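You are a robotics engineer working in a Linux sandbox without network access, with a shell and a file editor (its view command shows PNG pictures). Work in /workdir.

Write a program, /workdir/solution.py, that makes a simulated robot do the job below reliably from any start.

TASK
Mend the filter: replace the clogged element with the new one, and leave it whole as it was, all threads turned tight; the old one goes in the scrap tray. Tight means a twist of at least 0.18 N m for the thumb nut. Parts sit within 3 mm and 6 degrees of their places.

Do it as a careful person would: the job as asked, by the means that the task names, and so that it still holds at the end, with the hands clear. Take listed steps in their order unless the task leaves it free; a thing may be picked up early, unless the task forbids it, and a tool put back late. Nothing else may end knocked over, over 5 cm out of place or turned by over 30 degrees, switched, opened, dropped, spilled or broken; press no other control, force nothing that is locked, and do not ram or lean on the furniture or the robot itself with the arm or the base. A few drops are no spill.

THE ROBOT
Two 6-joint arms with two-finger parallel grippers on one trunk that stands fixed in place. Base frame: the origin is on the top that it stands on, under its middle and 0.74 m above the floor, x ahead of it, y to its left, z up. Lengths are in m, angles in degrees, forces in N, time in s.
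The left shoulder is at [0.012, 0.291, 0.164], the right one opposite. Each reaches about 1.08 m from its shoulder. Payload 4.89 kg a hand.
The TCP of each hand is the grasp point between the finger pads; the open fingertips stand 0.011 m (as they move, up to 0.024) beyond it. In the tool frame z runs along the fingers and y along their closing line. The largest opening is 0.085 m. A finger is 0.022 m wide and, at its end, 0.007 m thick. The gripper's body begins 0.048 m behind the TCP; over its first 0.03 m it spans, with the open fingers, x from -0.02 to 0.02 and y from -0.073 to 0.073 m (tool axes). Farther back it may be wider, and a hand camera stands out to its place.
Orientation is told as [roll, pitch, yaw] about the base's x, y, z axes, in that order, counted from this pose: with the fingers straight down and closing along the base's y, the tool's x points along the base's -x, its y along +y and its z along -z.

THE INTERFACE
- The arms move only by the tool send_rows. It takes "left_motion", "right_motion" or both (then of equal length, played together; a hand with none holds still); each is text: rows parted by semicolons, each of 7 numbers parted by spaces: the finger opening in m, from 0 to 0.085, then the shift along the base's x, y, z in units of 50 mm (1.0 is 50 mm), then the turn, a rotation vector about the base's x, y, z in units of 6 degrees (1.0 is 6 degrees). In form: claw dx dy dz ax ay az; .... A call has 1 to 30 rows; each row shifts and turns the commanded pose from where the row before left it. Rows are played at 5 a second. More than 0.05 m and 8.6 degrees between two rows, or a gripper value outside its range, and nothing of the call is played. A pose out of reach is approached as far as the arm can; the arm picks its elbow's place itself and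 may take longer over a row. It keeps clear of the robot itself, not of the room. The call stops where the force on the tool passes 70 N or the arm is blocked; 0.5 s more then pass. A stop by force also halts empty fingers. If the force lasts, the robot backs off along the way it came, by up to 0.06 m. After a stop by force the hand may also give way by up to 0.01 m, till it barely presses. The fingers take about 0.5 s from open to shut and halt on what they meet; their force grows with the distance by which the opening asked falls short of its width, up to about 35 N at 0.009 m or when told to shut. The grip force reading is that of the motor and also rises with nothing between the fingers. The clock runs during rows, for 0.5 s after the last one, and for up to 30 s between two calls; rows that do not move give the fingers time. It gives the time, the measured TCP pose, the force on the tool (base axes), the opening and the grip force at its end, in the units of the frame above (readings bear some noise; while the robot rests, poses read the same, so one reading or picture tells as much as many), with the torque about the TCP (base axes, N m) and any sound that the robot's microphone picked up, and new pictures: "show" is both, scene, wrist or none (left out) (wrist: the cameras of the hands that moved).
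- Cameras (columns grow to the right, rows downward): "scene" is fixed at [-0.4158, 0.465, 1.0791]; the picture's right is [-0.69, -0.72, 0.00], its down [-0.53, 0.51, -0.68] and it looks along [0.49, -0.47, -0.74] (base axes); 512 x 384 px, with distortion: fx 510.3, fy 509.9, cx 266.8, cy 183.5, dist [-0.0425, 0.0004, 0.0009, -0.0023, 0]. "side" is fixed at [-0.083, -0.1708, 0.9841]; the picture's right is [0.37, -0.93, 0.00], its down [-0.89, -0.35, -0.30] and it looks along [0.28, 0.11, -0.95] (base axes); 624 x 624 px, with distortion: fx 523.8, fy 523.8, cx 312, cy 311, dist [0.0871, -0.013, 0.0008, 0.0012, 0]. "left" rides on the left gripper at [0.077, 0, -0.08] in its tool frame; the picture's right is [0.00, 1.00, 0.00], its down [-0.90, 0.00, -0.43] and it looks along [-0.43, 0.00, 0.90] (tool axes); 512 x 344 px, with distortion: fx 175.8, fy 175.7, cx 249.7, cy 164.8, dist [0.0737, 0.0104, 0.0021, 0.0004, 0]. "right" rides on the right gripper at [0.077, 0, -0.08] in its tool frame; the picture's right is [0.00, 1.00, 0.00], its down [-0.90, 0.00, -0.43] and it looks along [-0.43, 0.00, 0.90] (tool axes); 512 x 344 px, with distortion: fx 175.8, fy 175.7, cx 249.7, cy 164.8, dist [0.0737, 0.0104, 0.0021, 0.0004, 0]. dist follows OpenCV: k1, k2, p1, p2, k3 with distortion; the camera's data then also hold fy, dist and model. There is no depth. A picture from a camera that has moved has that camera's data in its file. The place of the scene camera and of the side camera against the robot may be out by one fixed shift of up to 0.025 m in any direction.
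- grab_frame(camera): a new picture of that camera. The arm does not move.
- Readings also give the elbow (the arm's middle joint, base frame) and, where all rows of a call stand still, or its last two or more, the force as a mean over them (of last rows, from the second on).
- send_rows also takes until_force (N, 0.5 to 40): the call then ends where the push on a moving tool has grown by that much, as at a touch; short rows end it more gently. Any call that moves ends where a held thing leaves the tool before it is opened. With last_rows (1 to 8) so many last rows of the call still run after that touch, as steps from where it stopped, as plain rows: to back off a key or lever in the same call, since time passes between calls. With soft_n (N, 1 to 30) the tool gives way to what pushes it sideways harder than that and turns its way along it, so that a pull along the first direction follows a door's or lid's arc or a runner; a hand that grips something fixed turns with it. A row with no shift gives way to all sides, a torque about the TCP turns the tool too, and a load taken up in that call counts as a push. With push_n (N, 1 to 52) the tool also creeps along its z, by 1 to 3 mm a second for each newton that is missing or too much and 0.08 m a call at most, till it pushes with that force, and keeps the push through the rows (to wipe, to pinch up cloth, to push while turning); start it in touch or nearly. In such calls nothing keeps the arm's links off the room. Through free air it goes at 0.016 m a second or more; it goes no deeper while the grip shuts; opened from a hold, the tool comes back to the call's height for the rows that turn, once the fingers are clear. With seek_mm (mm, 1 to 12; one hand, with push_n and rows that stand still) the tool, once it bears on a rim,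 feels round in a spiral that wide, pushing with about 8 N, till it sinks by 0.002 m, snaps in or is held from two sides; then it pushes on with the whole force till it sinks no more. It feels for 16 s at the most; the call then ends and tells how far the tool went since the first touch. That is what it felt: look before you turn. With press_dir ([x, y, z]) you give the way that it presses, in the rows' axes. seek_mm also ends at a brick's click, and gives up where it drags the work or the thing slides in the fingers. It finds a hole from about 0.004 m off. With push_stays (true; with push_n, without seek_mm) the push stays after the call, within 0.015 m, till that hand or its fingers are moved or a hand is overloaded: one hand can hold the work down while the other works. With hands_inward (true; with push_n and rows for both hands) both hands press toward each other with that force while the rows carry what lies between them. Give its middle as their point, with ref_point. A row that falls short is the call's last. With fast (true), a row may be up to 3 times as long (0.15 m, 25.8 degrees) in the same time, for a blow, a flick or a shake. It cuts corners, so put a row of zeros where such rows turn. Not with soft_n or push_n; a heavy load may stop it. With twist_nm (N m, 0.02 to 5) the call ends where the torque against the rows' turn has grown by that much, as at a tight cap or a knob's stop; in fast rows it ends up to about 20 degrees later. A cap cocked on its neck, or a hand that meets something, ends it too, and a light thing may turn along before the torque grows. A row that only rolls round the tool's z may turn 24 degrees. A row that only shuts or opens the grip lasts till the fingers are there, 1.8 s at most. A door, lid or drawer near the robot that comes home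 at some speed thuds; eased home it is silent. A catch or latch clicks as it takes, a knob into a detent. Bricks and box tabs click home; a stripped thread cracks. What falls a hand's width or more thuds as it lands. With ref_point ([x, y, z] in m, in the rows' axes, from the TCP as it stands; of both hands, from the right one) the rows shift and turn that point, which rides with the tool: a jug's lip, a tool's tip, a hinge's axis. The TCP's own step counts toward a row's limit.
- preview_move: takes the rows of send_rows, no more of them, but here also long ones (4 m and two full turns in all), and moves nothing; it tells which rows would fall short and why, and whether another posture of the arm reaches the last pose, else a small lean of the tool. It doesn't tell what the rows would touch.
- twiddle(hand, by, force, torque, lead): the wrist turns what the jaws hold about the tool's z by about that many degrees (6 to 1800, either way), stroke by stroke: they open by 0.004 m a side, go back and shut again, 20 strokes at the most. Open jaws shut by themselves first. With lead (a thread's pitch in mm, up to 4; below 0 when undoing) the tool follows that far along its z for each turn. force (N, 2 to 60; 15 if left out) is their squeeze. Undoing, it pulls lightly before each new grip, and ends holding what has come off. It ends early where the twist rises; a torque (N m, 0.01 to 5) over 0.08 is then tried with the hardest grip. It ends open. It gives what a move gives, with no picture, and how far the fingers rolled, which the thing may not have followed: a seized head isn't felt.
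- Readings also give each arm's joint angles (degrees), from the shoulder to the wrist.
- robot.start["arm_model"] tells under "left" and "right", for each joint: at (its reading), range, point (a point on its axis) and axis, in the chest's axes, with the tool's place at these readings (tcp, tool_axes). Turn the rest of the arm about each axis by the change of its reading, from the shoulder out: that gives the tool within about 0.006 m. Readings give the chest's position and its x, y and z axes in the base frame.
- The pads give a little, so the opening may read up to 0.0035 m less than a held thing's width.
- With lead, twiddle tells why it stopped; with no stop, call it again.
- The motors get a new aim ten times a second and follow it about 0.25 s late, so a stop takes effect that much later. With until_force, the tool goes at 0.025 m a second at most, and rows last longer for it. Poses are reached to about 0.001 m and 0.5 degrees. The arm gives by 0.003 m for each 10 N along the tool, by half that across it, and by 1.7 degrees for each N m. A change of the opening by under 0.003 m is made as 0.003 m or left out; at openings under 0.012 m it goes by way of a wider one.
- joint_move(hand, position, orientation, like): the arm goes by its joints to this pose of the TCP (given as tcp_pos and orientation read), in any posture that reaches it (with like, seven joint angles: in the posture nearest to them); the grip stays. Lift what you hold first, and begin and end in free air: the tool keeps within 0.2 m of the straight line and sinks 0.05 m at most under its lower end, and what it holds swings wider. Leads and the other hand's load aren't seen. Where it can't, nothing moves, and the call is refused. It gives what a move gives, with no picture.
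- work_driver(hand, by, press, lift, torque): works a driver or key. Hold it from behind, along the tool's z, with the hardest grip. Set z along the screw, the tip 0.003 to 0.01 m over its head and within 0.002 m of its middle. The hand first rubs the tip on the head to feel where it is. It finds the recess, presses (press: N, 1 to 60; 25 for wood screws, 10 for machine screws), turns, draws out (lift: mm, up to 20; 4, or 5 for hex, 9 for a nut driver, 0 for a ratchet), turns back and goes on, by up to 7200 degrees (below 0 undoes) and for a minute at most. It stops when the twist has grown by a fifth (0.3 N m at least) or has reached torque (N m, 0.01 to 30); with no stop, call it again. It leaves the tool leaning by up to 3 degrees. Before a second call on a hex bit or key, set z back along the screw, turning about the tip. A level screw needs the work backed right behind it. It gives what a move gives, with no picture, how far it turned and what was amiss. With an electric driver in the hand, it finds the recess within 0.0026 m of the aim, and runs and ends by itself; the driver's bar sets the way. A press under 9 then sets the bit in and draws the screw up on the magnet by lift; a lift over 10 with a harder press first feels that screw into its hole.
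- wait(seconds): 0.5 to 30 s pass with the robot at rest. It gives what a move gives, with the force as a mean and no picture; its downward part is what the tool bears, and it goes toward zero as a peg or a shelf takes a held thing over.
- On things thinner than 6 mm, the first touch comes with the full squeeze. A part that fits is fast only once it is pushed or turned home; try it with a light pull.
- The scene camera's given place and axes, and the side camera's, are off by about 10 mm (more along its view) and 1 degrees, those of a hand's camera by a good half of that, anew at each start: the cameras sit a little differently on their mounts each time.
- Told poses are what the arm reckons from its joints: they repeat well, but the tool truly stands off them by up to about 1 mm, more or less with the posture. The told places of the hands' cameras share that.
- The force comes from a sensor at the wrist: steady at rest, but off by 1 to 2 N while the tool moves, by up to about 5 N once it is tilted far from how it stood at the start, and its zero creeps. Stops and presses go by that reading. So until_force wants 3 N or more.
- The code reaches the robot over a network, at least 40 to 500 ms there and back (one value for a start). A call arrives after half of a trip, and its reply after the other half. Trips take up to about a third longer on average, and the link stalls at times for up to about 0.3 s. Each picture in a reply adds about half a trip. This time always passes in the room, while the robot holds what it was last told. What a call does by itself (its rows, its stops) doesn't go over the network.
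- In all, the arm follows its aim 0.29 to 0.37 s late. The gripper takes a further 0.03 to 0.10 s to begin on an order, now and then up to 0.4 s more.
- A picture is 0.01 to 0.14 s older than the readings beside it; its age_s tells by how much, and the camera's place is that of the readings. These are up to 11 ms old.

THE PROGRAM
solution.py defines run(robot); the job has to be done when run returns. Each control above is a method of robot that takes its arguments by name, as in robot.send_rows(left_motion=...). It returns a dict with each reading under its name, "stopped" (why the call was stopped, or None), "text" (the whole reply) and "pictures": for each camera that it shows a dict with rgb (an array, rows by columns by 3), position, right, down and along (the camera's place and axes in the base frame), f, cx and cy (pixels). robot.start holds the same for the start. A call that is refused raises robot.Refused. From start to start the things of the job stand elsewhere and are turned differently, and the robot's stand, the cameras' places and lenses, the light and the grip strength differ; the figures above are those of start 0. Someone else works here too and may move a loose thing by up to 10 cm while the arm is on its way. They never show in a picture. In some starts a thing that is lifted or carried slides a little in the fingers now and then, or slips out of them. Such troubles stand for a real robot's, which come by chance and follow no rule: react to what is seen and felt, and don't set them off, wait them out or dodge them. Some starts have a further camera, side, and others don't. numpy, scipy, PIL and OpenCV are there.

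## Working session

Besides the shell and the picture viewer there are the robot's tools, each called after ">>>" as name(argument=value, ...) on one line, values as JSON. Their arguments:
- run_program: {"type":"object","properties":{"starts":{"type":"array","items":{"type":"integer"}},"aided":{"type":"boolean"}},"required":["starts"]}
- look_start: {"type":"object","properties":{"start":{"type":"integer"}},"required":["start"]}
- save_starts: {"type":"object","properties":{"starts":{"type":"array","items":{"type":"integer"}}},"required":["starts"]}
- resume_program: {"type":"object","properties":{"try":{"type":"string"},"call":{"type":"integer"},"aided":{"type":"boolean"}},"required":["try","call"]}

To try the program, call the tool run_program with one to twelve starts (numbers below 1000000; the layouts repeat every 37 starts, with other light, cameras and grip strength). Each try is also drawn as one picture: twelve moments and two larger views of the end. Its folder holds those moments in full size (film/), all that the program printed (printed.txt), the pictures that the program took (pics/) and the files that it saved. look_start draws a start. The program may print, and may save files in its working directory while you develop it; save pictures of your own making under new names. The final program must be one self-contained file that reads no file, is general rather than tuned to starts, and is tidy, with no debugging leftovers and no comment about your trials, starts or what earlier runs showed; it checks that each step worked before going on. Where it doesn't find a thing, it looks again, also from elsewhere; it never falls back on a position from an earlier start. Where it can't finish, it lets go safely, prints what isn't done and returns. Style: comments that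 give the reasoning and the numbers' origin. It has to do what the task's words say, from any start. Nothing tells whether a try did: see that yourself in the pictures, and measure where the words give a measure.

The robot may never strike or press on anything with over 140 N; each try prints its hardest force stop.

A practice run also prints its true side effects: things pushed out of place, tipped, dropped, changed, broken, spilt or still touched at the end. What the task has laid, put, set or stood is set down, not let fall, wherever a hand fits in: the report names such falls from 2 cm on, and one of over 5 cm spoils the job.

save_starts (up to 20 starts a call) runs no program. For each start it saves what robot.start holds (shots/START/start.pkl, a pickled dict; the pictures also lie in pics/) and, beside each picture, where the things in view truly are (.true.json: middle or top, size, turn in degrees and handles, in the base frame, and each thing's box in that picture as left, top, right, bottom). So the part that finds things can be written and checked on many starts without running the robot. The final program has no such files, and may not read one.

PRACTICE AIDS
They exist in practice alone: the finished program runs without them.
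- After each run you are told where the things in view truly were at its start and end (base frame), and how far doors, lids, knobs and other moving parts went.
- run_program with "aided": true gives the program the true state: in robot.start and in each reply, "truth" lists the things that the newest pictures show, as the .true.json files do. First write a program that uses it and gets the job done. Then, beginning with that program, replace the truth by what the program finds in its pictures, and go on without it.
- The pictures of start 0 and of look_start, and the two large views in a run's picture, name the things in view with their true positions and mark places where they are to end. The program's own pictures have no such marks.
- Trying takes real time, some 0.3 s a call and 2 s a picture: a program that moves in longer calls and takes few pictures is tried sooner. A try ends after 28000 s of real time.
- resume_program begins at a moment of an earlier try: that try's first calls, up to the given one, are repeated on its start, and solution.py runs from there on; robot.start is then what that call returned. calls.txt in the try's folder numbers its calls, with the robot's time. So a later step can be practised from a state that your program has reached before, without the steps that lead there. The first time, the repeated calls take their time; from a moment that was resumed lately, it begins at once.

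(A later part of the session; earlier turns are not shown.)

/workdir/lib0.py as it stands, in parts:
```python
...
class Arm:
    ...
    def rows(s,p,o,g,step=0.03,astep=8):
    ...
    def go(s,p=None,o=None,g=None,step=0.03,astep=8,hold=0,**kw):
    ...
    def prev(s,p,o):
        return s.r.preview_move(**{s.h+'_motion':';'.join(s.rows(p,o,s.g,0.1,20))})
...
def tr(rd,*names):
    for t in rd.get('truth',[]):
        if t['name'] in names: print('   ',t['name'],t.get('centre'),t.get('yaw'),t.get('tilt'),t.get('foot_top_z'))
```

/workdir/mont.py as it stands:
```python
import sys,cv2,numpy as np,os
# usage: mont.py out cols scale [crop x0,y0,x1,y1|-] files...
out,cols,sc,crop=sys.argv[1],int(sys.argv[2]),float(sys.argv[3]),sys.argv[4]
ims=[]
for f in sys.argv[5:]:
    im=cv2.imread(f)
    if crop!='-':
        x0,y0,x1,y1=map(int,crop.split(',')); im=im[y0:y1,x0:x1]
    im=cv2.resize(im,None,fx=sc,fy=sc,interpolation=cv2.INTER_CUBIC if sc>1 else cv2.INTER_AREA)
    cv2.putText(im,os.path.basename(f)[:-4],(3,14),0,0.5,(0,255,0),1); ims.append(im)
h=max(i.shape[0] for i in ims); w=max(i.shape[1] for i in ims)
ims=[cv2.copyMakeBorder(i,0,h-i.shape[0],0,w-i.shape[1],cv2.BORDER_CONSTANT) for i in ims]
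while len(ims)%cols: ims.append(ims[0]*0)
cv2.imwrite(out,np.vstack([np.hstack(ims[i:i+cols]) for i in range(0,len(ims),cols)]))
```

```bash
cd /workdir; cat runs/008*/printed.txt | sed 's/ q \[[^]]*\]//' | cut -c1-190; ls runs/008*/pics/*.png | xargs -n1 basename | tr '\n' ' '
```

```text
t 130.8 left [0.1453, -0.0103, 0.1702] [-0.2, 0.0, -135.1] F [-0.2, -0.6, 0.0] T [0.08, -0.05, 0.02] op 0.0293 20.9 stop None []
t 133.1 left [0.1994, 0.2195, 0.1702] [0.0, 0.0, -135.0] F [0.1, -1.3, 0.0] T [0.21, 0.0, 0.0] op 0.0293 20.9 stop None []
t 134.7 left [0.2003, 0.2201, 0.0405] [0.0, 0.0, -135.0] F [0.5, -0.8, 0.4] T [0.15, 0.04, 0.02] op 0.0293 20.6 stop None []
t 137.4 left [0.2004, 0.22, 0.034] [0.0, 0.0, -135.0] F [0.0, -0.6, 0.7] T [0.06, -0.02, 0.01] op 0.0293 20.8 stop None []
    thumb nut [0.201, 0.221, 0.012] -28.0 0 [0.004, 0.02]
t 138.6 left [0.2004, 0.2199, 0.034] [0.0, 0.0, -135.0] F [-0.2, -0.4, 0.9] T [0.05, -0.03, 0.01] op 0.0451 0.0 stop None []
    thumb nut [0.201, 0.221, 0.008] -30.0 0 [0.0, 0.015]
t 139.7 left [0.2004, 0.2198, 0.0837] [0.0, 0.0, -134.9] F [0.0, -0.5, 0.2] T [0.07, -0.02, 0.01] op 0.0451 0.1 stop None []
t 141.2 left [0.2, 0.2199, 0.1937] [0.1, 0.1, -134.9] F [0.3, -0.5, 0.4] T [0.05, 0.04, -0.01] op 0.0751 0.0 stop None []
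t 143.4 left [0.1447, -0.0102, 0.1931] [-0.1, 0.3, -135.0] F [-0.4, -0.5, 0.3] T [0.05, -0.07, 0.01] op 0.0751 0.0 stop None []
t 144.5 left [0.1446, -0.0098, 0.1438] [-0.1, 0.1, -135.0] F [0.1, -1.0, 1.2] T [0.15, 0.0, 0.02] op 0.0751 0.1 stop None []
t 145.5 left [0.1453, -0.0096, 0.1055] [-0.1, 0.1, -135.0] F [-0.1, -0.7, 0.9] T [0.08, -0.03, 0.03] op 0.0751 0.0 stop None []
t 147.0 left [0.1453, -0.0095, 0.1057] [0.0, 0.0, -135.0] F [0.3, -0.6, 1.0] T [0.07, 0.01, 0.03] op 0.0528 20.7 stop None []
    filter bowl [0.145, -0.01, 0.064] -90.0 0 [0.032, 0.097]
t 148.7 left [0.1452, -0.0093, 0.1236] [-0.1, 0.1, -135.0] F [0.0, -0.9, -0.4] T [0.13, -0.01, 0.0] op 0.0528 20.7 stop None []
    spring seat [0.145, -0.01, 0.086] -90.0 0 [0.08, 0.092]
    filter bowl [0.145, -0.01, 0.082] -90.0 0 [0.05, 0.114]
t 150.9 left [0.1456, -0.0096, 0.2038] [0.0, 0.0, -135.0] F [-0.3, -0.6, -0.2] T [0.1, -0.03, 0.0] op 0.0528 20.5 stop None []
    spring seat [0.145, -0.01, 0.086] -90.0 0 [0.08, 0.092]
    filter bowl [0.145, -0.01, 0.162] -90.0 0 [0.13, 0.195]
t 152.8 left [0.2, 0.1406, 0.2039] [0.0, 0.0, -134.9] F [-0.1, -0.9, 0.0] T [0.13, -0.04, 0.0] op 0.0528 20.8 stop None []
t 154.2 left [0.2, 0.1402, 0.0893] [-0.1, 0.0, -135.0] F [-0.2, -0.7, 0.2] T [0.11, -0.05, 0.0] op 0.0528 20.9 stop None []
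t 156.9 left [0.2001, 0.14, 0.0737] [0.0, 0.0, -135.0] F [0.2, -0.7, 0.9] T [0.06, -0.03, 0.01] op 0.0528 20.5 stop stopped in row 10 (left hand): the force on the tool changed by as much as
    filter bowl [0.2, 0.14, 0.032] -90.0 0 [0.0, 0.065]
t 158.1 left [0.2001, 0.1399, 0.0737] [0.0, 0.0, -135.0] F [0.1, -0.3, 0.9] T [0.03, -0.01, 0.0] op 0.0703 0.1 stop None []
    filter bowl [0.2, 0.14, 0.032] -90.0 0 [0.0, 0.065]
t 159.2 left [0.2, 0.1402, 0.1195] [0.0, 0.0, -134.9] F [0.1, -1.0, 0.5] T [0.14, -0.01, 0.01] op 0.0703 0.0 stop None []
t 160.3 left [0.1998, 0.1402, 0.1802] [0.0, 0.0, -134.9] F [0.4, -1.2, 0.4] T [0.16, 0.02, 0.01] op 0.0703 0.1 stop None []
t 162.1 left [0.1448, -0.0097, 0.1797] [-0.1, 0.2, -134.9] F [0.1, -0.5, 0.5] T [0.08, 0.0, 0.02] op 0.0504 0.0 stop None []
t 163.2 left [0.1452, -0.0097, 0.1395] [-0.1, 0.1, -135.0] F [0.0, -0.7, 0.7] T [0.1, -0.02, 0.03] op 0.0504 0.0 stop None []
t 164.3 left [0.1452, -0.0096, 0.1064] [-0.1, 0.1, -134.9] F [0.1, -0.3, 0.5] T [0.06, 0.0, 0.01] op 0.0504 0.1 stop None []
t 165.7 left [0.1052, -0.0497, 0.1599] [0.1, 0.2, -134.9] F [0.0, -1.0, 0.5] T [0.13, -0.02, -0.01] op 0.0504 0.1 stop None []
064_left.png 065_left.png 068_left.png 070_left.png 072_left.png 075_left.png 077_left.png 079_left.png 080_left.png 085_left.png 086_left.png 088_left.png 089_left.png 090_left.png 091_left.png 
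```

```bash
cd /workdir; sed -n 3,4p runs/008*/printed.txt; cd runs/008*/pics; python3 /workdir/mont.py /workdir/v/a.png 3 2.2 120,80,380,300 064_left.png 068_left.png 072_left.png 077_left.png 080_left.png 086_left.png 088_left.png 089_left.png 090_left.png
```

```text
t 134.7 left [0.2003, 0.2201, 0.0405] [0.0, 0.0, -135.0] F [0.5, -0.8, 0.4] T [0.15, 0.04, 0.02] op 0.0293 20.6 q [21.7, -25.9, 0.0, 158.2, 132.3, 90.0, -113.3] stop None []
t 137.4 left [0.2004, 0.22, 0.034] [0.0, 0.0, -135.0] F [0.0, -0.6, 0.7] T [0.06, -0.02, 0.01] op 0.0293 20.8 q [21.7, -24.2, 0.0, 158.9, 134.6, 90.0, -113.3] stop None []
```

View /workdir/v/a.png

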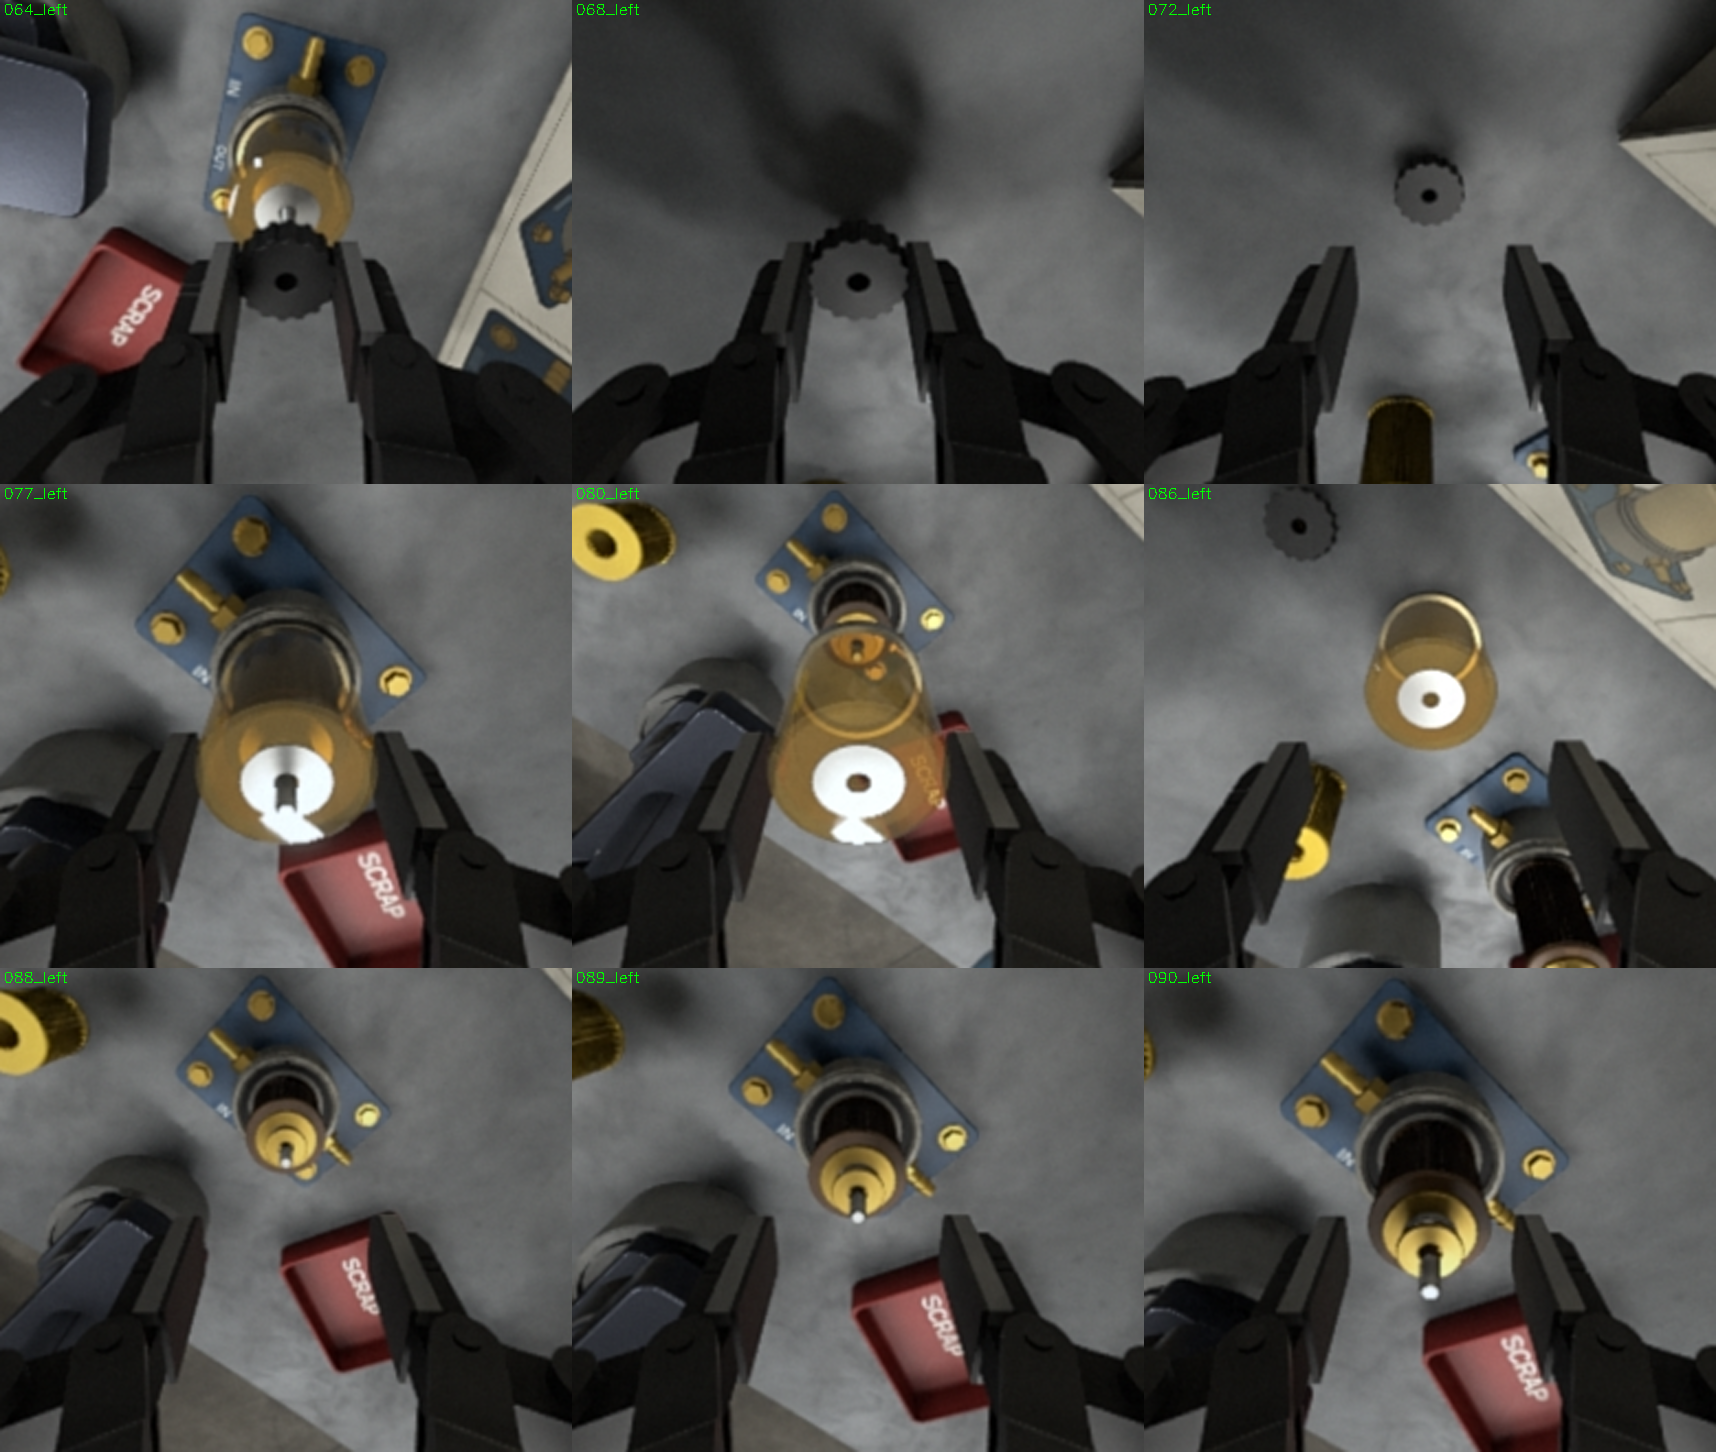

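```bash
cd /workdir; tail -2 runs/008*/calls.txt; cat > solution.py <<'E'
import os,sys,pickle
sys.path.insert(0,'/workdir')
from lib0 import *
def run(robot):
    A=Arm(robot,'left'); A.g=0.05; A.o=np.array([0,0,-135.])
    F=np.array([0.145,-0.01]); A.p=np.array([0.105,-0.05,0.16])
    N=[0.20,0.22]; B=[0.2,0.14]; S=[0.22,-0.10]; T=[0.08,-0.16]; E=[0.076,0.121]
    A.go([*F,0.16],g=0.04)
    A.go([*F,0.108])
    rd=A.go(g=0.010,hold=2,show='wrist'); tr(rd,'spring seat')
    rd=A.go([*F,0.15],step=0.005,show='wrist'); tr(rd,'spring seat')
    A.go([*S,0.15])
    A.go([*S,0.04])
    rd=A.go([*S,0.02],step=0.002,until_force=4); tr(rd,'spring seat')
    rd=A.go(g=0.045,hold=1,show='wrist'); tr(rd,'spring seat')
    A.go([*S,0.07],show='wrist')
    A.go([*S,0.15],g=0.06)
    A.go([*F,0.15],show='wrist')
    A.go([*F,0.08])
    rd=A.go(g=0.033,hold=2,show='wrist'); tr(rd,'clogged element')
    rd=A.go([*F,0.17],step=0.005,show='wrist'); tr(rd,'clogged element')
    A.go([0.16,-0.12,0.17],[0,0,-180])
    print(A.prev([*T,0.055],[0,0,-180])['text'])
    A.go([0.12,-0.165,0.17])
    rd=A.go([0.1,-0.165,0.1]); 
    rd=A.go([0.1,-0.165,0.07]); 
    rd=A.go([0.1,-0.165,0.045],step=0.002,until_force=4); tr(rd,'clogged element'); print(rd['text'])
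    rd=A.go(g=0.052,hold=1,show='wrist'); tr(rd,'clogged element')
    A.go([0.1,-0.165,0.17],show='wrist')
    A.go([0.16,-0.12,0.17])
    A.go([*F,0.17],[0,0,-135],g=0.085,show='wrist')
    A.go([*F,0.12],show='wrist')
    A.go([*F,0.08],show='wrist')
    A.go([*F,0.17])
E
```

```text
65 164.3 s send_rows
66 165.7 s send_rows
```

>>> resume_program(try="008_start0", call=66, aided=true)

```text
start 0: the program ran to its end; ended at 207 s after 27 calls; force stops 0; side effects: ff worn was dropped, not set down; picture: runs/009_start0/film.png
truly, at the start (base frame, m): new element middle [0.076, 0.121, 0.024], turned -176.0 degrees; spring seat middle [0.145, -0.01, 0.086], turned -90.0 degrees; filter bowl middle [0.145, -0.01, 0.064], turned -90.0 degrees; thumb nut middle [0.145, -0.01, 0.104], turned -90.0 degrees; clogged element middle [0.145, -0.01, 0.056], turned -90.0 degrees; scrap tray top [0.07, -0.176, 0.004], turned -112.0 degrees; filter leaflet middle [0.389, -0.018, 0.133], turned -84.0 degrees
truly, at the end (base frame, m): new element middle [0.076, 0.121, 0.024], turned -176.0 degrees; spring seat middle [0.22, -0.099, 0.006], turned -90.0 degrees; filter bowl middle [0.2, 0.14, 0.032], turned -90.0 degrees; thumb nut middle [0.201, 0.221, 0.008], turned -30.0 degrees; clogged element middle [0.081, -0.148, 0.024], turned -112.0 degrees; scrap tray top [0.07, -0.176, 0.004], turned -112.0 degrees; filter leaflet middle [0.389, -0.018, 0.133], turned -84.0 degrees; scrap tray middle [0.07, -0.176, 0.013], turned -112.0 degrees
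truly, parts that move: light switch rocker turns from -7 (shut) to 7 (open) degrees: 7 at the start, 7 to 7 on the way, 7 at the end
op 0.0384 18.2 q [70.9, 15.6, 0.0, 99.1, 115.0, 90.1, -108.9] stop None ['left hand out of reach, approached as far as the arm can: row 1 (row 1: the arm would meet the other arm; short by 0.029 m and 0.0 degrees)']
t 197.2 left [0.1207, -0.164, 0.1668] [0.2, 0.2, -179.9] F [0.0, -0.6, 0.4] T [0.08, -0.02, 0.0] op 0.0384 17.4 q [70.9, 15.7, 0.0, 99.2, 115.1, 90.1, -108.9] stop None []
    clogged element [0.121, -0.164, 0.143] -135.0 0 [0.118, 0.167]
t: 197.2
left_tcp_pos: [0.1207, -0.164, 0.1668]
left_orientation: [0.2, 0.2, -179.9]
left_wrist_force: [0.0, -0.6, 0.4]
left_torque: [0.08, -0.02, 0.0]
left_opening: 0.0384
left_gripper_force: 17.4
left_joint angles: [70.9, 15.7, 0.0, 99.2, 115.1, 90.1, -108.9]
left_elbow: [0.091, 0.3089, 0.5732]
right_tcp_pos: [0.4899, -0.2735, 0.3248]
right_orientation: [0.0, 0.0, 0.0]
right_wrist_force: [0.1, -0.1, -0.1]
right_torque: [0.02, 0.02, -0.01]
right_opening: 0.0852
right_gripper_force: 0.1
right_joint angles: [1.7, -7.8, 0.0, 100.5, 92.7, 90.0, 1.7]
right_elbow: [0.002, -0.415, 0.5851]
left joints allow a turn about the tool's z of: [0.0, -110.0]
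chest position: [-0.0001, 0.0001, 0.1639]
chest axes: [[1.0, 0.0, 0.0], [0.0, 1.0, 0.0], [0.0, 0.0, 1.0]]
t 198.4 left [0.1207, -0.164, 0.1668] [0.2, 0.2, -179.9] F [-0.1, -0.6, 0.6] T [0.08, -0.03, 0.0] op 0.0521 0.1 q [70.9, 15.7, 0.0, 99.2, 115.1, 90.1, -108.9] stop None ['heard: thud']
    clogged element [0.081, -0.148, 0.024] -112.0 90 [-0.002, 0.05]
t 200.1 left [0.1204, -0.1636, 0.2913] [0.2, 0.2, -179.9] F [0.3, -1.4, 0.1] T [0.2, 0.0, 0.01] op 0.0521 0.0 q [70.9, 11.0, 0.0, 86.1, 97.4, 90.1, -108.9] stop None []
t 201.4 left [0.18, -0.1189, 0.2914] [0.3, 0.1, -179.9] F [-0.3, -0.8, 0.6] T [0.09, -0.06, 0.0] op 0.0521 0.2 q [63.4, 6.2, 0.0, 91.7, 98.2, 89.9, -116.5] stop None []
t 203.2 left [0.1656, -0.0094, 0.2916] [-0.1, -0.1, -135.1] F [-0.1, -1.1, 0.5] T [0.15, -0.04, 0.02] op 0.0852 0.0 q [58.4, -9.1, 0.0, 106.4, 97.2, 89.8, -76.6] stop None []
t 204.3 left [0.165, -0.0093, 0.2408] [-0.3, 0.0, -135.2] F [-0.1, -0.9, 0.5] T [0.12, -0.05, -0.01] op 0.0852 0.1 q [58.5, -7.6, 0.0, 112.7, 104.8, 89.9, -76.7] stop None []
t 205.4 left [0.1655, -0.0097, 0.2016] [-0.2, 0.0, -135.2] F [-0.2, -0.6, 0.7] T [0.09, -0.05, 0.01] op 0.0852 0.1 q [58.5, -5.7, 0.0, 117.1, 111.2, 89.9, -76.7] stop None []
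t 206.8 left [0.165, -0.0091, 0.2914] [-0.2, 0.0, -135.2] F [0.0, -0.5, 0.3] T [0.08, -0.01, 0.0] op 0.0852 0.0 q [58.5, -9.1, 0.0, 106.4, 97.2, 89.9, -76.7] stop None []
```

```bash
cd /workdir; cat runs/009*/printed.txt | sed 's/ q \[[^]]*\]//' | grep -v '^left\|^right\|^chest' | cut -c1-150 | head -22; ls runs/009*/pics/*.png | xargs -n1 basename | tr '\n' ' '; tail -1 runs/009*/calls.txt
```

```text
t 166.7 left [0.145, -0.0098, 0.1596] [0.0, -0.1, -134.9] F [-0.2, -1.0, 0.7] T [0.15, -0.05, 0.01] op 0.0403 0.1 stop None []
t 167.8 left [0.1444, -0.0099, 0.108] [0.0, 0.1, -134.9] F [-0.1, -0.5, 0.6] T [0.07, -0.04, 0.05] op 0.0403 0.0 stop None []
t 169.2 left [0.1443, -0.0099, 0.108] [0.0, 0.1, -134.9] F [0.3, -0.2, 0.7] T [0.03, 0.02, 0.04] op 0.0187 27.7 stop None []
    spring seat [0.145, -0.01, 0.086] -90.0 0 [0.08, 0.092]
t 171.7 left [0.1447, -0.0097, 0.1507] [0.0, 0.1, -135.0] F [0.0, -0.7, 0.0] T [0.1, -0.02, -0.01] op 0.0187 27.8 stop None []
    spring seat [0.145, -0.01, 0.129] -90.0 0 [0.123, 0.135]
t 173.2 left [0.2204, -0.0997, 0.1499] [-0.1, 0.1, -135.0] F [0.2, -0.4, 0.6] T [0.04, 0.04, 0.02] op 0.0187 27.7 stop None []
t 174.6 left [0.2198, -0.0996, 0.0403] [0.0, 0.1, -135.0] F [0.0, -1.0, 1.0] T [0.13, -0.01, 0.01] op 0.0187 27.5 stop None []
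t 176.9 left [0.2201, -0.0994, 0.0279] [0.0, 0.1, -134.9] F [0.0, -1.0, 0.8] T [0.12, -0.02, 0.03] op 0.0187 27.9 stop stopped in row 9 (left hand): t
    spring seat [0.22, -0.099, 0.006] -90.0 0 [0.0, 0.012]
t 178.3 left [0.2201, -0.0994, 0.0279] [0.0, 0.1, -134.9] F [-0.1, -0.7, 0.5] T [0.09, -0.04, 0.02] op 0.0449 0.1 stop None []
    spring seat [0.22, -0.099, 0.006] -90.0 0 [0.0, 0.012]
t 179.3 left [0.2198, -0.0999, 0.0704] [0.0, 0.1, -134.9] F [-0.2, -0.7, 0.4] T [0.07, -0.05, -0.01] op 0.0449 0.2 stop None []
t 180.6 left [0.2201, -0.1, 0.1502] [0.0, 0.1, -134.9] F [-0.3, -0.9, 0.3] T [0.11, -0.06, 0.01] op 0.06 0.1 stop None []
t 182.1 left [0.1446, -0.0102, 0.1504] [0.2, 0.0, -134.9] F [0.0, -0.9, 0.6] T [0.14, 0.0, -0.01] op 0.06 0.1 stop None []
t 183.3 left [0.1446, -0.0106, 0.0806] [-0.1, 0.1, -135.0] F [-0.1, -0.5, 0.8] T [0.05, -0.05, 0.01] op 0.06 0.0 stop None []
t 184.8 left [0.1445, -0.0104, 0.0804] [0.0, 0.1, -135.0] F [-0.2, -0.8, 0.6] T [0.11, -0.07, 0.02] op 0.0384 17.9 stop None []
    clogged element [0.145, -0.01, 0.056] -90.0 0 [0.032, 0.08]
t 189.1 left [0.1447, -0.0102, 0.1704] [0.0, 0.1, -135.0] F [-0.1, -0.6, -0.3] T [0.07, -0.02, 0.02] op 0.0384 17.9 stop None []
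    clogged element [0.145, -0.01, 0.146] -90.0 0 [0.122, 0.17]
t 190.9 left [0.1592, -0.1201, 0.17] [0.2, 0.2, -180.0] F [0.3, -0.4, 0.1] T [0.06, 0.04, 0.02] op 0.0384 17.7 stop None []
t 192.2 left [0.1206, -0.1637, 0.1703] [0.2, 0.2, -179.9] F [0.4, -0.9, 0.5] T [0.14, 0.04, 0.0] op 0.0384 17.4 stop None []
093_left.png 096_left.png 097_left.png 102_left.png 103_left.png 105_left.png 108_left.png 109_left.png 117_left.png 118_left.png 120_left.png 122_left.png 123_left.png 93 206.8 s send_rows
```

```bash
cd /workdir; (cd runs/009*/pics; python3 /workdir/mont.py /workdir/v/a.png 3 2.5 150,90,350,260 093_left.png 096_left.png 102_left.png 103_left.png 105_left.png 109_left.png); cat > solution.py <<'E'
import os,sys,pickle,re
sys.path.insert(0,'/workdir')
from lib0 import *
def park(A):
    sg=1 if A.h=='left' else -1
    b=np.array([0.06,0.42*sg])
    d=A.p[:2]-b; a0=np.degrees(np.arctan2(d[1],d[0]))
    A.go([*A.p[:2],0.42])
    for a in np.linspace(a0,sg*65,5):
        A.go([*(b+0.31*np.array([np.cos(np.radians(a)),np.sin(np.radians(a))])),0.42],[0,0,a-a0],step=0.045)
def run(robot):
    A=Arm(robot,'left'); B=Arm(robot,'right')
    park(B)
    A.go([0.2,0.1,0.33],[0,0,-135],g=0.06)
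    robot.grab_frame(camera='scene')
    def ok(path,yaw):
        p0,o0=A.p.copy(),A.o.copy(); rows=[]
        for p in path:
            rows+=A.rows(p,[0,0,yaw],0.06,0.15,40); A.p=np.array(p); A.o=np.array([0,0,yaw],float)
        A.p,A.o=p0,o0
        t=robot.preview_move(left_motion=';'.join(rows))['text']
        if 'every row' in t: return '  . '
        m=re.findall(r'short by ([\d.]+) m',t)
        return '%3d%s'%(float(m[-1])*1000,'o' if 'other arm' in t else 'b' if "robot's body" in t else 's' if 'itself' in t else '?'), t
    seen=set()
    for z in (0.047,0.026):
      print('z',z)
      for x in (0.25,0.2,0.15,0.1,0.05,0.0):
        line=''
        for y in (0.26,0.23,0.2,0.17,0.14,0.11,0.08,-0.08,-0.12,-0.16,-0.2,-0.25):
            r=ok([[0.2,y,0.25],[x,y,0.25],[x,y,z]],-90 if y>0 else -180)
            if isinstance(r,tuple):
                k=re.sub(r'[\d.]+','',r[1])[:90]
                if k not in seen: seen.add(k); print('   #',r[1][:300])
                r=r[0]
            line+=r+' '
        print(x,line)
E
```

```text
(no output)
```

>>> run_program(starts=[0])

```text
start 0: the program ran to its end; ended at 20 s after 152 calls; force stops 0; side effects: none; picture: runs/010_start0/film.png
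truly, at the start (base frame, m): new element middle [0.076, 0.121, 0.024], turned -176.0 degrees; spring seat middle [0.145, -0.01, 0.086], turned -90.0 degrees; filter bowl middle [0.145, -0.01, 0.064], turned -90.0 degrees; thumb nut middle [0.145, -0.01, 0.104], turned -90.0 degrees; clogged element middle [0.145, -0.01, 0.056], turned -90.0 degrees; scrap tray top [0.07, -0.176, 0.004], turned -112.0 degrees; filter leaflet middle [0.389, -0.018, 0.133], turned -84.0 degrees
truly, at the end (base frame, m): new element middle [0.076, 0.121, 0.024], turned -176.0 degrees; spring seat middle [0.145, -0.01, 0.086], turned -90.0 degrees; filter bowl middle [0.145, -0.01, 0.064], turned -90.0 degrees; thumb nut middle [0.145, -0.01, 0.104], turned -90.0 degrees; clogged element middle [0.145, -0.01, 0.056], turned -90.0 degrees; scrap tray top [0.07, -0.176, 0.004], turned -112.0 degrees; filter leaflet middle [0.389, -0.018, 0.133], turned -84.0 degrees; light switch rocker middle [0.534, 0.2, 0.453], turned to 7.0 degrees (shut -7.0, open 7.0); bolt carton middle [0.17, -0.63, 0.012], turned -95.0 degrees; grease tin middle [0.255, -0.635, 0.012], turned -90.0 degrees; brown box lid flap middle [0.145, -0.715, 0.002], turned to 0.0 degrees (shut 90.0, open 0.0); seal carton middle [0.085, -0.635, 0.011], turned -84.0 degrees; brown box lid middle [0.145, -0.821, 0.002], turned to 0.0 degrees (shut 90.0, open 0.0); brown box right lid wing middle [0.261, -0.818, 0.002], turned to 0.0 degrees (shut 90.0, open 0.0); scrap tray middle [0.07, -0.176, 0.013], turned -112.0 degrees
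truly, parts that move: brown box lid flap turns from 90 (shut) to 0 (open) degrees: 0 at the start, 0 to 0 on the way, 0 at the end; brown box lid turns from 90 (shut) to 0 (open) degrees: 0 at the start, 0 to 0 on the way, 0 at the end; brown box right lid wing turns from 90 (shut) to 0 (open) degrees: 0 at the start, 0 to 0 on the way, 0 at the end; light switch rocker turns from -7 (shut) to 7 (open) degrees: 7 at the start, 7 to 7 on the way, 7 at the end
 0.0] op 0.0605 0.0 q [44.1, -23.4, 0.0, 110.9, 87.7, 90.3, -90.8] stop None []
z 0.047
   # left hand would fall short: row 2, 3 (row 2: the arm would meet the other arm; short by 0.011 m and 2.0 degrees; another posture of the arm reaches the last pose)
   # left hand would fall short: row 2, 3, 4, 5 (row 2: the arm would meet the other arm; short by 0.054 m and 9.0 degrees; another posture of the arm reaches the last pose)
   # left hand would fall short: row 2, 3, 4, 5, 6 (row 2: the arm would meet the other arm; short by 0.026 m and 3.0 degrees; another posture of the arm reaches the last pose)
0.25   .    .    .    .    .    .    .    .   11o  54o  95o  26o 
   # left hand would fall short: row 5 (row 5: the arm would meet the robot's body; short by 0.017 m and 0.0 degrees; no clear posture reaches the last pose from here; it does with the tool turned by [0.0, 15.0, 0.0] degrees about the base axes)
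   # left hand would fall short: row 2, 3, 4 (row 2: the arm would meet the other arm; short by 0.011 m and 2.0 degrees; another posture of the arm reaches the last pose)
0.2  17b   .    .    .    .    .    .    .   11o  54o  95o  26o 
   # left hand would fall short: row 4, 5 (row 4: the arm would meet the robot's body; short by 0.058 m and 0.0 degrees; no clear posture reaches the last pose from here; it does with the tool turned by [11.0, 11.0, 0.0] degrees about the base axes)
0.15  58b  18b   .    .    .    .    .    .   11o  54o  95o  26o 
0.1  97b   6b   8b   .    .    .    .    .   11o  54o  95o  26o 
   # left hand would fall short: row 4, 5, 6 (row 4: the arm would meet the robot's body; short by 0.029 m and 0.0 degrees; no clear posture reaches the last pose from here; it does with the tool turned by [15.0, 0.0, 0.0] degrees about the base axes)
   # left hand would fall short: row 2, 3, 4, 5, 6, 7 (row 2: the arm would meet the other arm; short by 0.026 m and 3.0 degrees; another posture of the arm reaches the last pose)
0.05  29b  66b  11b   .    .    .    .    .   11o  54o  95o  26o 
0.0  75b  85b   4b   .    .    .    .    6b  11o  54o  95o  26o 
z 0.026
0.25   5b   .    .    .    .    .    .    .   11o  54o  95o  26o 
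0.2  37b  17b   .    .    .    .    .    .   11o  54o  95o  26o 
0.15  68b  39b  16b   .    .    .    .    .   11o  54o  95o  26o 
0.1 107b  17b  30b   .    .    .    .    .   11o  54o  95o  26o 
0.05  29b  87b  33b   .    .    .    .    .   11o  54o  95o  26o 
0.0  75b 106b  25b   .    .    .    .   17b  11o  54o  95o  26o
```

```bash
cd /workdir; cat runs/010*/printed.txt | cut -c1-250 | grep -v '#' | head -12
```

```text
t 1.5 right [0.4893, -0.2733, 0.4199] [0.0, 0.0, 0.0] F [0.1, 0.2, 0.0] T [-0.03, 0.03, -0.02] op 0.0852 0.1 q [1.7, -6.9, 0.0, 85.8, 78.9, 90.0, 1.7] stop None []
t 2.9 right [0.3527, -0.3191, 0.4197] [0.1, -0.2, 0.0] F [0.2, 0.0, 0.2] T [0.01, 0.05, 0.01] op 0.0852 0.0 q [-6.7, -27.3, 0.0, 99.5, 72.4, 89.9, -6.7] stop None []
t 4.2 right [0.3696, -0.4317, 0.4197] [0.3, 0.3, -21.1] F [0.1, 0.3, 0.0] T [-0.06, 0.03, 0.0] op 0.0852 0.0 q [-28.0, -27.0, 0.0, 99.2, 71.9, 89.7, -6.9] stop None []
t 5.4 right [0.3452, -0.542, 0.4199] [0.2, 0.1, -41.7] F [0.3, 0.0, -0.2] T [0.0, 0.05, 0.0] op 0.0852 0.2 q [-48.9, -27.1, 0.0, 99.3, 72.1, 89.8, -7.3] stop None []
t 6.6 right [0.2831, -0.6353, 0.4197] [0.3, 0.0, -62.6] F [0.0, 0.0, -0.2] T [0.01, 0.0, -0.01] op 0.0852 0.0 q [-69.9, -27.2, 0.0, 99.4, 72.2, 89.7, -7.2] stop None []
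t 7.9 right [0.1909, -0.7011, 0.4199] [0.3, 0.1, -84.0] F [0.1, 0.2, -0.1] T [-0.02, 0.04, 0.0] op 0.0852 0.0 q [-90.9, -27.2, 0.0, 99.4, 72.1, 89.7, -6.9] stop None []
t 11.9 left [0.2003, 0.0994, 0.3297] [0.3, 0.3, -134.9] F [0.4, -0.4, -0.1] T [0.06, 0.05, 0.0] op 0.0605 0.0 q [44.1, -23.4, 0.0, 110.9, 87.7, 90.3, -90.8] stop None []
z 0.047
0.25   .    .    .    .    .    .    .    .   11o  54o  95o  26o 
0.2  17b   .    .    .    .    .    .    .   11o  54o  95o  26o 
0.15  58b  18b   .    .    .    .    .    .   11o  54o  95o  26o 
0.1  97b   6b   8b   .    .    .    .    .   11o  54o  95o  26o 
```

View /workdir/v/a.png

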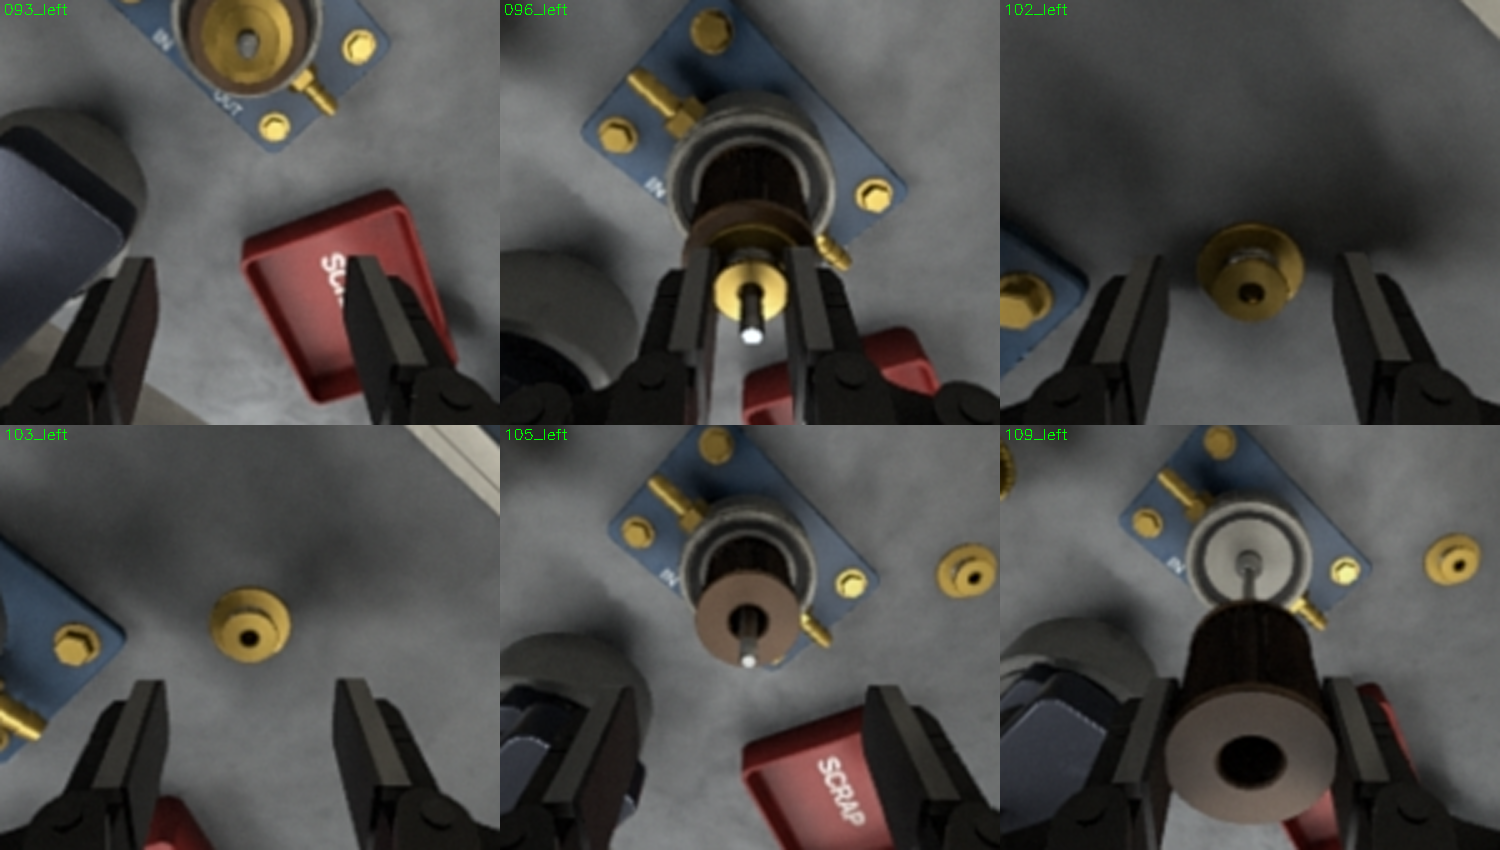

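```bash
cd /workdir; cat > solution.py <<'E'
import os,sys,pickle,re
sys.path.insert(0,'/workdir')
from lib0 import *
def run(robot):
    F=[t for t in robot.start['truth'] if t['name']=='thumb nut'][0]['centre'][:2]
    for h,sg in (('left',1),('right',-1)):
        A=Arm(robot,h); p0=A.p.copy()
        A.go([0.25,0.15*sg,0.36],[0,0,-90*sg],g=0.085,show='wrist')
        A.go([F[0]+0.02,F[1],0.25],[0,0,-135*sg],g=0.085,show='wrist')
        if h=='left':
            A.go([F[0]+0.02,F[1],0.17],[0,0,-90*sg],show='wrist',hold=1)
            A.go([F[0]-0.03,F[1]-0.03,0.19],[0,0,-135*sg],show='wrist',hold=1)
            A.go([F[0]+0.02,F[1],0.25])
        for g,z in ((0.038,0.122),(0.03,0.108),(0.062,0.10),(0.062,0.112),(0.05,0.085)):
            A.go(g=g)
            line=''
            for yaw in range(0,-231,-15):
                p1,o1=A.p.copy(),A.o.copy(); rows=[]
                for p in ([*F,0.25],[*F,z]):
                    rows+=A.rows(p,[0,0,yaw*sg],g,0.15,40); A.p=np.array(p); A.o=np.array([0,0,yaw*sg],float)
                A.p,A.o=p1,o1
                t=robot.preview_move(**{h+'_motion':';'.join(rows)})['text']
                m=re.findall(r'short by ([\d.]+) m',t)
                line+='  . ' if 'every row' in t else '%3d%s'%(float(m[-1])*1000,'o' if 'other arm' in t else 'b' if "robot's body" in t else '?')
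            print('#',h,g,z,line)
        A.go([0.25,0.15*sg,0.36],[0,0,-90*sg],g=0.085)
        A.go(p0,[0,0,0])
E
```

```text
(no output)
```

>>> run_program(starts=[3,6], aided=true)

```text
start 3: the program ran to its end; ended at 68 s after 181 calls; force stops 0; side effects: none; picture: runs/011_start3/film.png
truly, at the start (base frame, m): new element middle [0.063, 0.189, 0.024], turned 6.0 degrees; spring seat middle [0.095, 0.04, 0.086], turned -90.0 degrees; filter bowl middle [0.095, 0.04, 0.064], turned -90.0 degrees; thumb nut middle [0.095, 0.04, 0.104], turned -90.0 degrees; clogged element middle [0.095, 0.04, 0.056], turned -90.0 degrees; scrap tray top [0.024, -0.23, 0.004], turned -52.0 degrees; light switch rocker middle [0.484, 0.25, 0.453], turned to 7.0 degrees (shut -7.0, open 7.0); filter leaflet middle [0.338, 0.096, 0.133], turned -96.0 degrees
truly, at the end (base frame, m): new element middle [0.063, 0.189, 0.024], turned 6.0 degrees; spring seat middle [0.095, 0.04, 0.086], turned -90.0 degrees; filter bowl middle [0.095, 0.04, 0.064], turned -90.0 degrees; thumb nut middle [0.095, 0.04, 0.104], turned -90.0 degrees; clogged element middle [0.095, 0.04, 0.056], turned -90.0 degrees; scrap tray top [0.024, -0.23, 0.004], turned -52.0 degrees; light switch rocker middle [0.484, 0.25, 0.453], turned to 7.0 degrees (shut -7.0, open 7.0); filter leaflet middle [0.338, 0.096, 0.133], turned -96.0 degrees
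truly, parts that move: light switch rocker turns from -7 (shut) to 7 (open) degrees: 7 at the start, 7 to 7 on the way, 7 at the end
-0.1, -134.9] F [0.3, 0.1, 0.2] T [-0.03, 0.05, -0.02] op 0.0502 0.1 q [61.2, -17.2, 0.0, 118.8, 101.6, 89.9, -73.7] stop None []
# left 0.05 0.085   .   .   .   .   .   .   .   .   .   .   .   .   .   .   .   . 
t 33.0 left [0.2496, 0.1503, 0.3593] [0.1, -0.5, -90.0] F [0.3, -1.2, 0.3] T [0.16, 0.05, -0.01] op 0.0851 0.1 q [30.6, -26.4, 0.0, 108.2, 82.1, 89.7, -59.4] stop None []
t 36.1 left [0.4323, 0.3585, 0.295] [-0.1, 0.1, 0.0] F [0.1, -0.2, 0.0] T [0.01, 0.0, -0.02] op 0.0851 0.1 q [-11.5, -18.9, 0.0, 113.1, 94.1, 90.0, -11.5] stop None []
t 39.3 right [0.2504, -0.1497, 0.3599] [0.1, 0.1, 90.0] F [0.8, -0.2, -0.2] T [0.05, 0.1, 0.02] op 0.0851 0.0 q [30.9, -25.8, 0.0, 107.6, 81.6, 90.0, -59.0] stop None []
t 42.0 right [0.1149, 0.0399, 0.2504] [0.1, 0.1, 135.0] F [0.2, -0.1, 0.1] T [0.03, 0.02, 0.01] op 0.0851 0.0 q [66.4, -4.9, 0.0, 108.9, 103.9, 90.1, -68.6] stop None []
t 43.5 right [0.1156, 0.0396, 0.2505] [0.0, 0.0, 135.0] F [0.2, 0.1, -0.3] T [-0.01, 0.01, 0.03] op 0.038 0.0 q [66.3, -5.0, 0.0, 109.0, 104.0, 90.0, -68.8] stop None []
# right 0.038 0.122   .   .   .   .   .   .   .   .   .   .   .   .   .   .   .   . 
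t 47.4 right [0.1155, 0.0396, 0.2505] [0.0, 0.0, 135.0] F [0.3, 0.0, 0.0] T [0.0, 0.02, 0.02] op 0.03 0.1 q [66.3, -5.0, 0.0, 109.1, 104.0, 90.0, -68.8] stop None []
# right 0.03 0.108   .   .   .   .   .   .   .   .   .   .   .   .   .   .   .   . 
t 51.3 right [0.1155, 0.0396, 0.2504] [0.0, 0.0, 135.0] F [0.1, -0.2, 0.0] T [0.04, 0.02, 0.02] op 0.0619 0.0 q [66.3, -5.0, 0.0, 109.1, 104.0, 90.0, -68.8] stop None []
# right 0.062 0.1   .   .   .   .   .   .   .   .   .   .   .   .   .   .   .   . 
t 55.0 right [0.1155, 0.0396, 0.2504] [0.0, 0.0, 135.0] F [0.4, -0.5, -0.1] T [0.07, 0.05, 0.02] op 0.0619 0.1 q [66.3, -5.0, 0.0, 109.1, 104.0, 90.0, -68.8] stop None []
# right 0.062 0.112   .   .   .   .   .   .   .   .   .   .   .   .   .   .   .   . 
t 58.9 right [0.1155, 0.0396, 0.2504] [0.0, 0.0, 135.0] F [0.6, 0.0, 0.1] T [0.01, 0.07, 0.02] op 0.0502 0.0 q [66.3, -5.0, 0.0, 109.1, 104.0, 90.0, -68.8] stop None []
# right 0.05 0.085   .   .   .   .   .   .   .   .   .   .   .   .   .   .   .   . 
t 64.2 right [0.2504, -0.1504, 0.3602] [-0.1, 0.0, 90.1] F [0.5, 0.4, -0.2] T [-0.07, 0.06, 0.03] op 0.0851 0.1 q [30.9, -26.1, 0.0, 107.8, 81.9, 90.1, -59.2] stop None []
t 67.6 right [0.3839, -0.2824, 0.2961] [-0.1, 0.0, 0.0] F [-0.4, 0.3, 0.3] T [-0.03, -0.05, 0.01] op 0.0851 0.0 q [0.7, -23.0, 0.0, 115.5, 92.6, 90.1, 0.7] stop None []

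start 6: the program ran to its end; ended at 56 s after 181 calls; force stops 0; side effects: none; picture: runs/011_start6/film.png
truly, at the start (base frame, m): new element middle [0.188, -0.173, 0.024], turned -34.0 degrees; spring seat middle [0.105, -0.04, 0.086], turned 90.0 degrees; filter bowl middle [0.105, -0.04, 0.064], turned 90.0 degrees; thumb nut middle [0.105, -0.04, 0.104], turned 90.0 degrees; clogged element middle [0.105, -0.04, 0.056], turned 90.0 degrees; scrap tray top [0.09, 0.153, 0.004], turned 97.0 degrees
truly, at the end (base frame, m): new element middle [0.188, -0.173, 0.024], turned -34.0 degrees; spring seat middle [0.105, -0.04, 0.086], turned 90.0 degrees; filter bowl middle [0.105, -0.04, 0.064], turned 90.0 degrees; thumb nut middle [0.105, -0.04, 0.104], turned 90.0 degrees; clogged element middle [0.105, -0.04, 0.056], turned 90.0 degrees; scrap tray top [0.09, 0.153, 0.004], turned 97.0 degrees
 [-0.2, -0.5, 0.1] T [0.06, -0.04, -0.02] op 0.0504 0.0 q [65.2, -4.9, 0.0, 108.9, 104.0, 90.0, -69.8] stop None []
# left 0.05 0.085   .   .   .   .   .   .   .   .   .   .   .   .   .   .   .   . 
t 27.1 left [0.2492, 0.1512, 0.3606] [0.0, -0.3, -90.0] F [-0.1, -0.4, 0.1] T [0.08, -0.02, -0.03] op 0.0851 0.1 q [30.6, -26.3, 0.0, 107.9, 81.7, 89.7, -59.4] stop None []
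t 30.2 left [0.5473, 0.1258, 0.3275] [-0.2, 0.1, 0.1] F [-0.4, -0.1, 0.1] T [-0.01, -0.07, -0.01] op 0.0851 0.1 q [17.4, 8.3, 0.0, 83.9, 92.2, 89.8, 17.5] stop None []
t 34.4 right [0.2492, -0.1502, 0.3604] [0.0, 0.1, 89.8] F [0.4, 0.0, 0.1] T [-0.01, 0.06, 0.0] op 0.0851 0.1 q [31.1, -26.0, 0.0, 107.7, 81.6, 90.1, -58.7] stop None []
t 36.5 right [0.1241, -0.0401, 0.2503] [0.3, 0.1, 135.1] F [0.5, -0.3, 0.0] T [0.05, 0.06, 0.02] op 0.0851 0.1 q [60.1, -16.6, 0.0, 118.2, 101.3, 90.0, -75.0] stop None []
t 37.9 right [0.1243, -0.0402, 0.2505] [0.2, -0.1, 135.0] F [0.6, -0.5, 0.3] T [0.06, 0.09, 0.02] op 0.0381 0.1 q [60.0, -16.7, 0.0, 118.2, 101.3, 89.9, -75.1] stop None []
# right 0.038 0.122   .   .   .   .   .   .   .   .   .   .   .   .   .   .   .   . 
t 40.6 right [0.1242, -0.0402, 0.2504] [0.2, -0.1, 135.0] F [0.4, -0.8, -0.2] T [0.11, 0.06, 0.02] op 0.03 0.1 q [60.0, -16.7, 0.0, 118.2, 101.3, 89.9, -75.1] stop None []
# right 0.03 0.108   .   .   .   .   .   .   .   .   .   .   .   .   .   .   .   . 
t 43.2 right [0.1242, -0.0402, 0.2504] [0.2, -0.1, 135.0] F [0.5, -0.6, -0.3] T [0.07, 0.07, 0.01] op 0.0619 0.0 q [60.0, -16.7, 0.0, 118.2, 101.3, 89.9, -75.1] stop None []
# right 0.062 0.1   .   .   .   .   .   .   .   .   .   .   .   .   .   .   .   . 
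t 45.6 right [0.1242, -0.0402, 0.2504] [0.2, -0.1, 135.0] F [0.2, -0.7, -0.1] T [0.1, 0.02, 0.01] op 0.0619 0.2 q [60.0, -16.7, 0.0, 118.2, 101.3, 89.9, -75.1] stop None []
# right 0.062 0.112   .   .   .   .   .   .   .   .   .   .   .   .   .   .   .   . 
t 48.2 right [0.1242, -0.0401, 0.2511] [0.2, -0.1, 135.0] F [0.5, -0.8, 0.1] T [0.1, 0.07, 0.0] op 0.0501 0.0 q [60.0, -16.7, 0.0, 118.1, 101.2, 89.9, -75.1] stop None []
# right 0.05 0.085   .   .   .   .   .   .   .   .   .   .   .   .   .   .   .   . 
t 51.9 right [0.2498, -0.1501, 0.361] [0.2, -0.1, 89.8] F [0.0, -0.2, 0.3] T [0.02, 0.0, 0.0] op 0.0848 0.0 q [30.8, -26.0, 0.0, 107.6, 81.5, 89.8, -59.1] stop None []
t 56.0 right [0.6188, -0.458, 0.3058] [0.1, -0.1, 0.0] F [0.2, 0.1, -0.3] T [-0.04, 0.03, 0.0] op 0.0848 0.1 q [-17.8, 7.2, 0.0, 88.4, 95.6, 89.8, -17.8] stop None []
```

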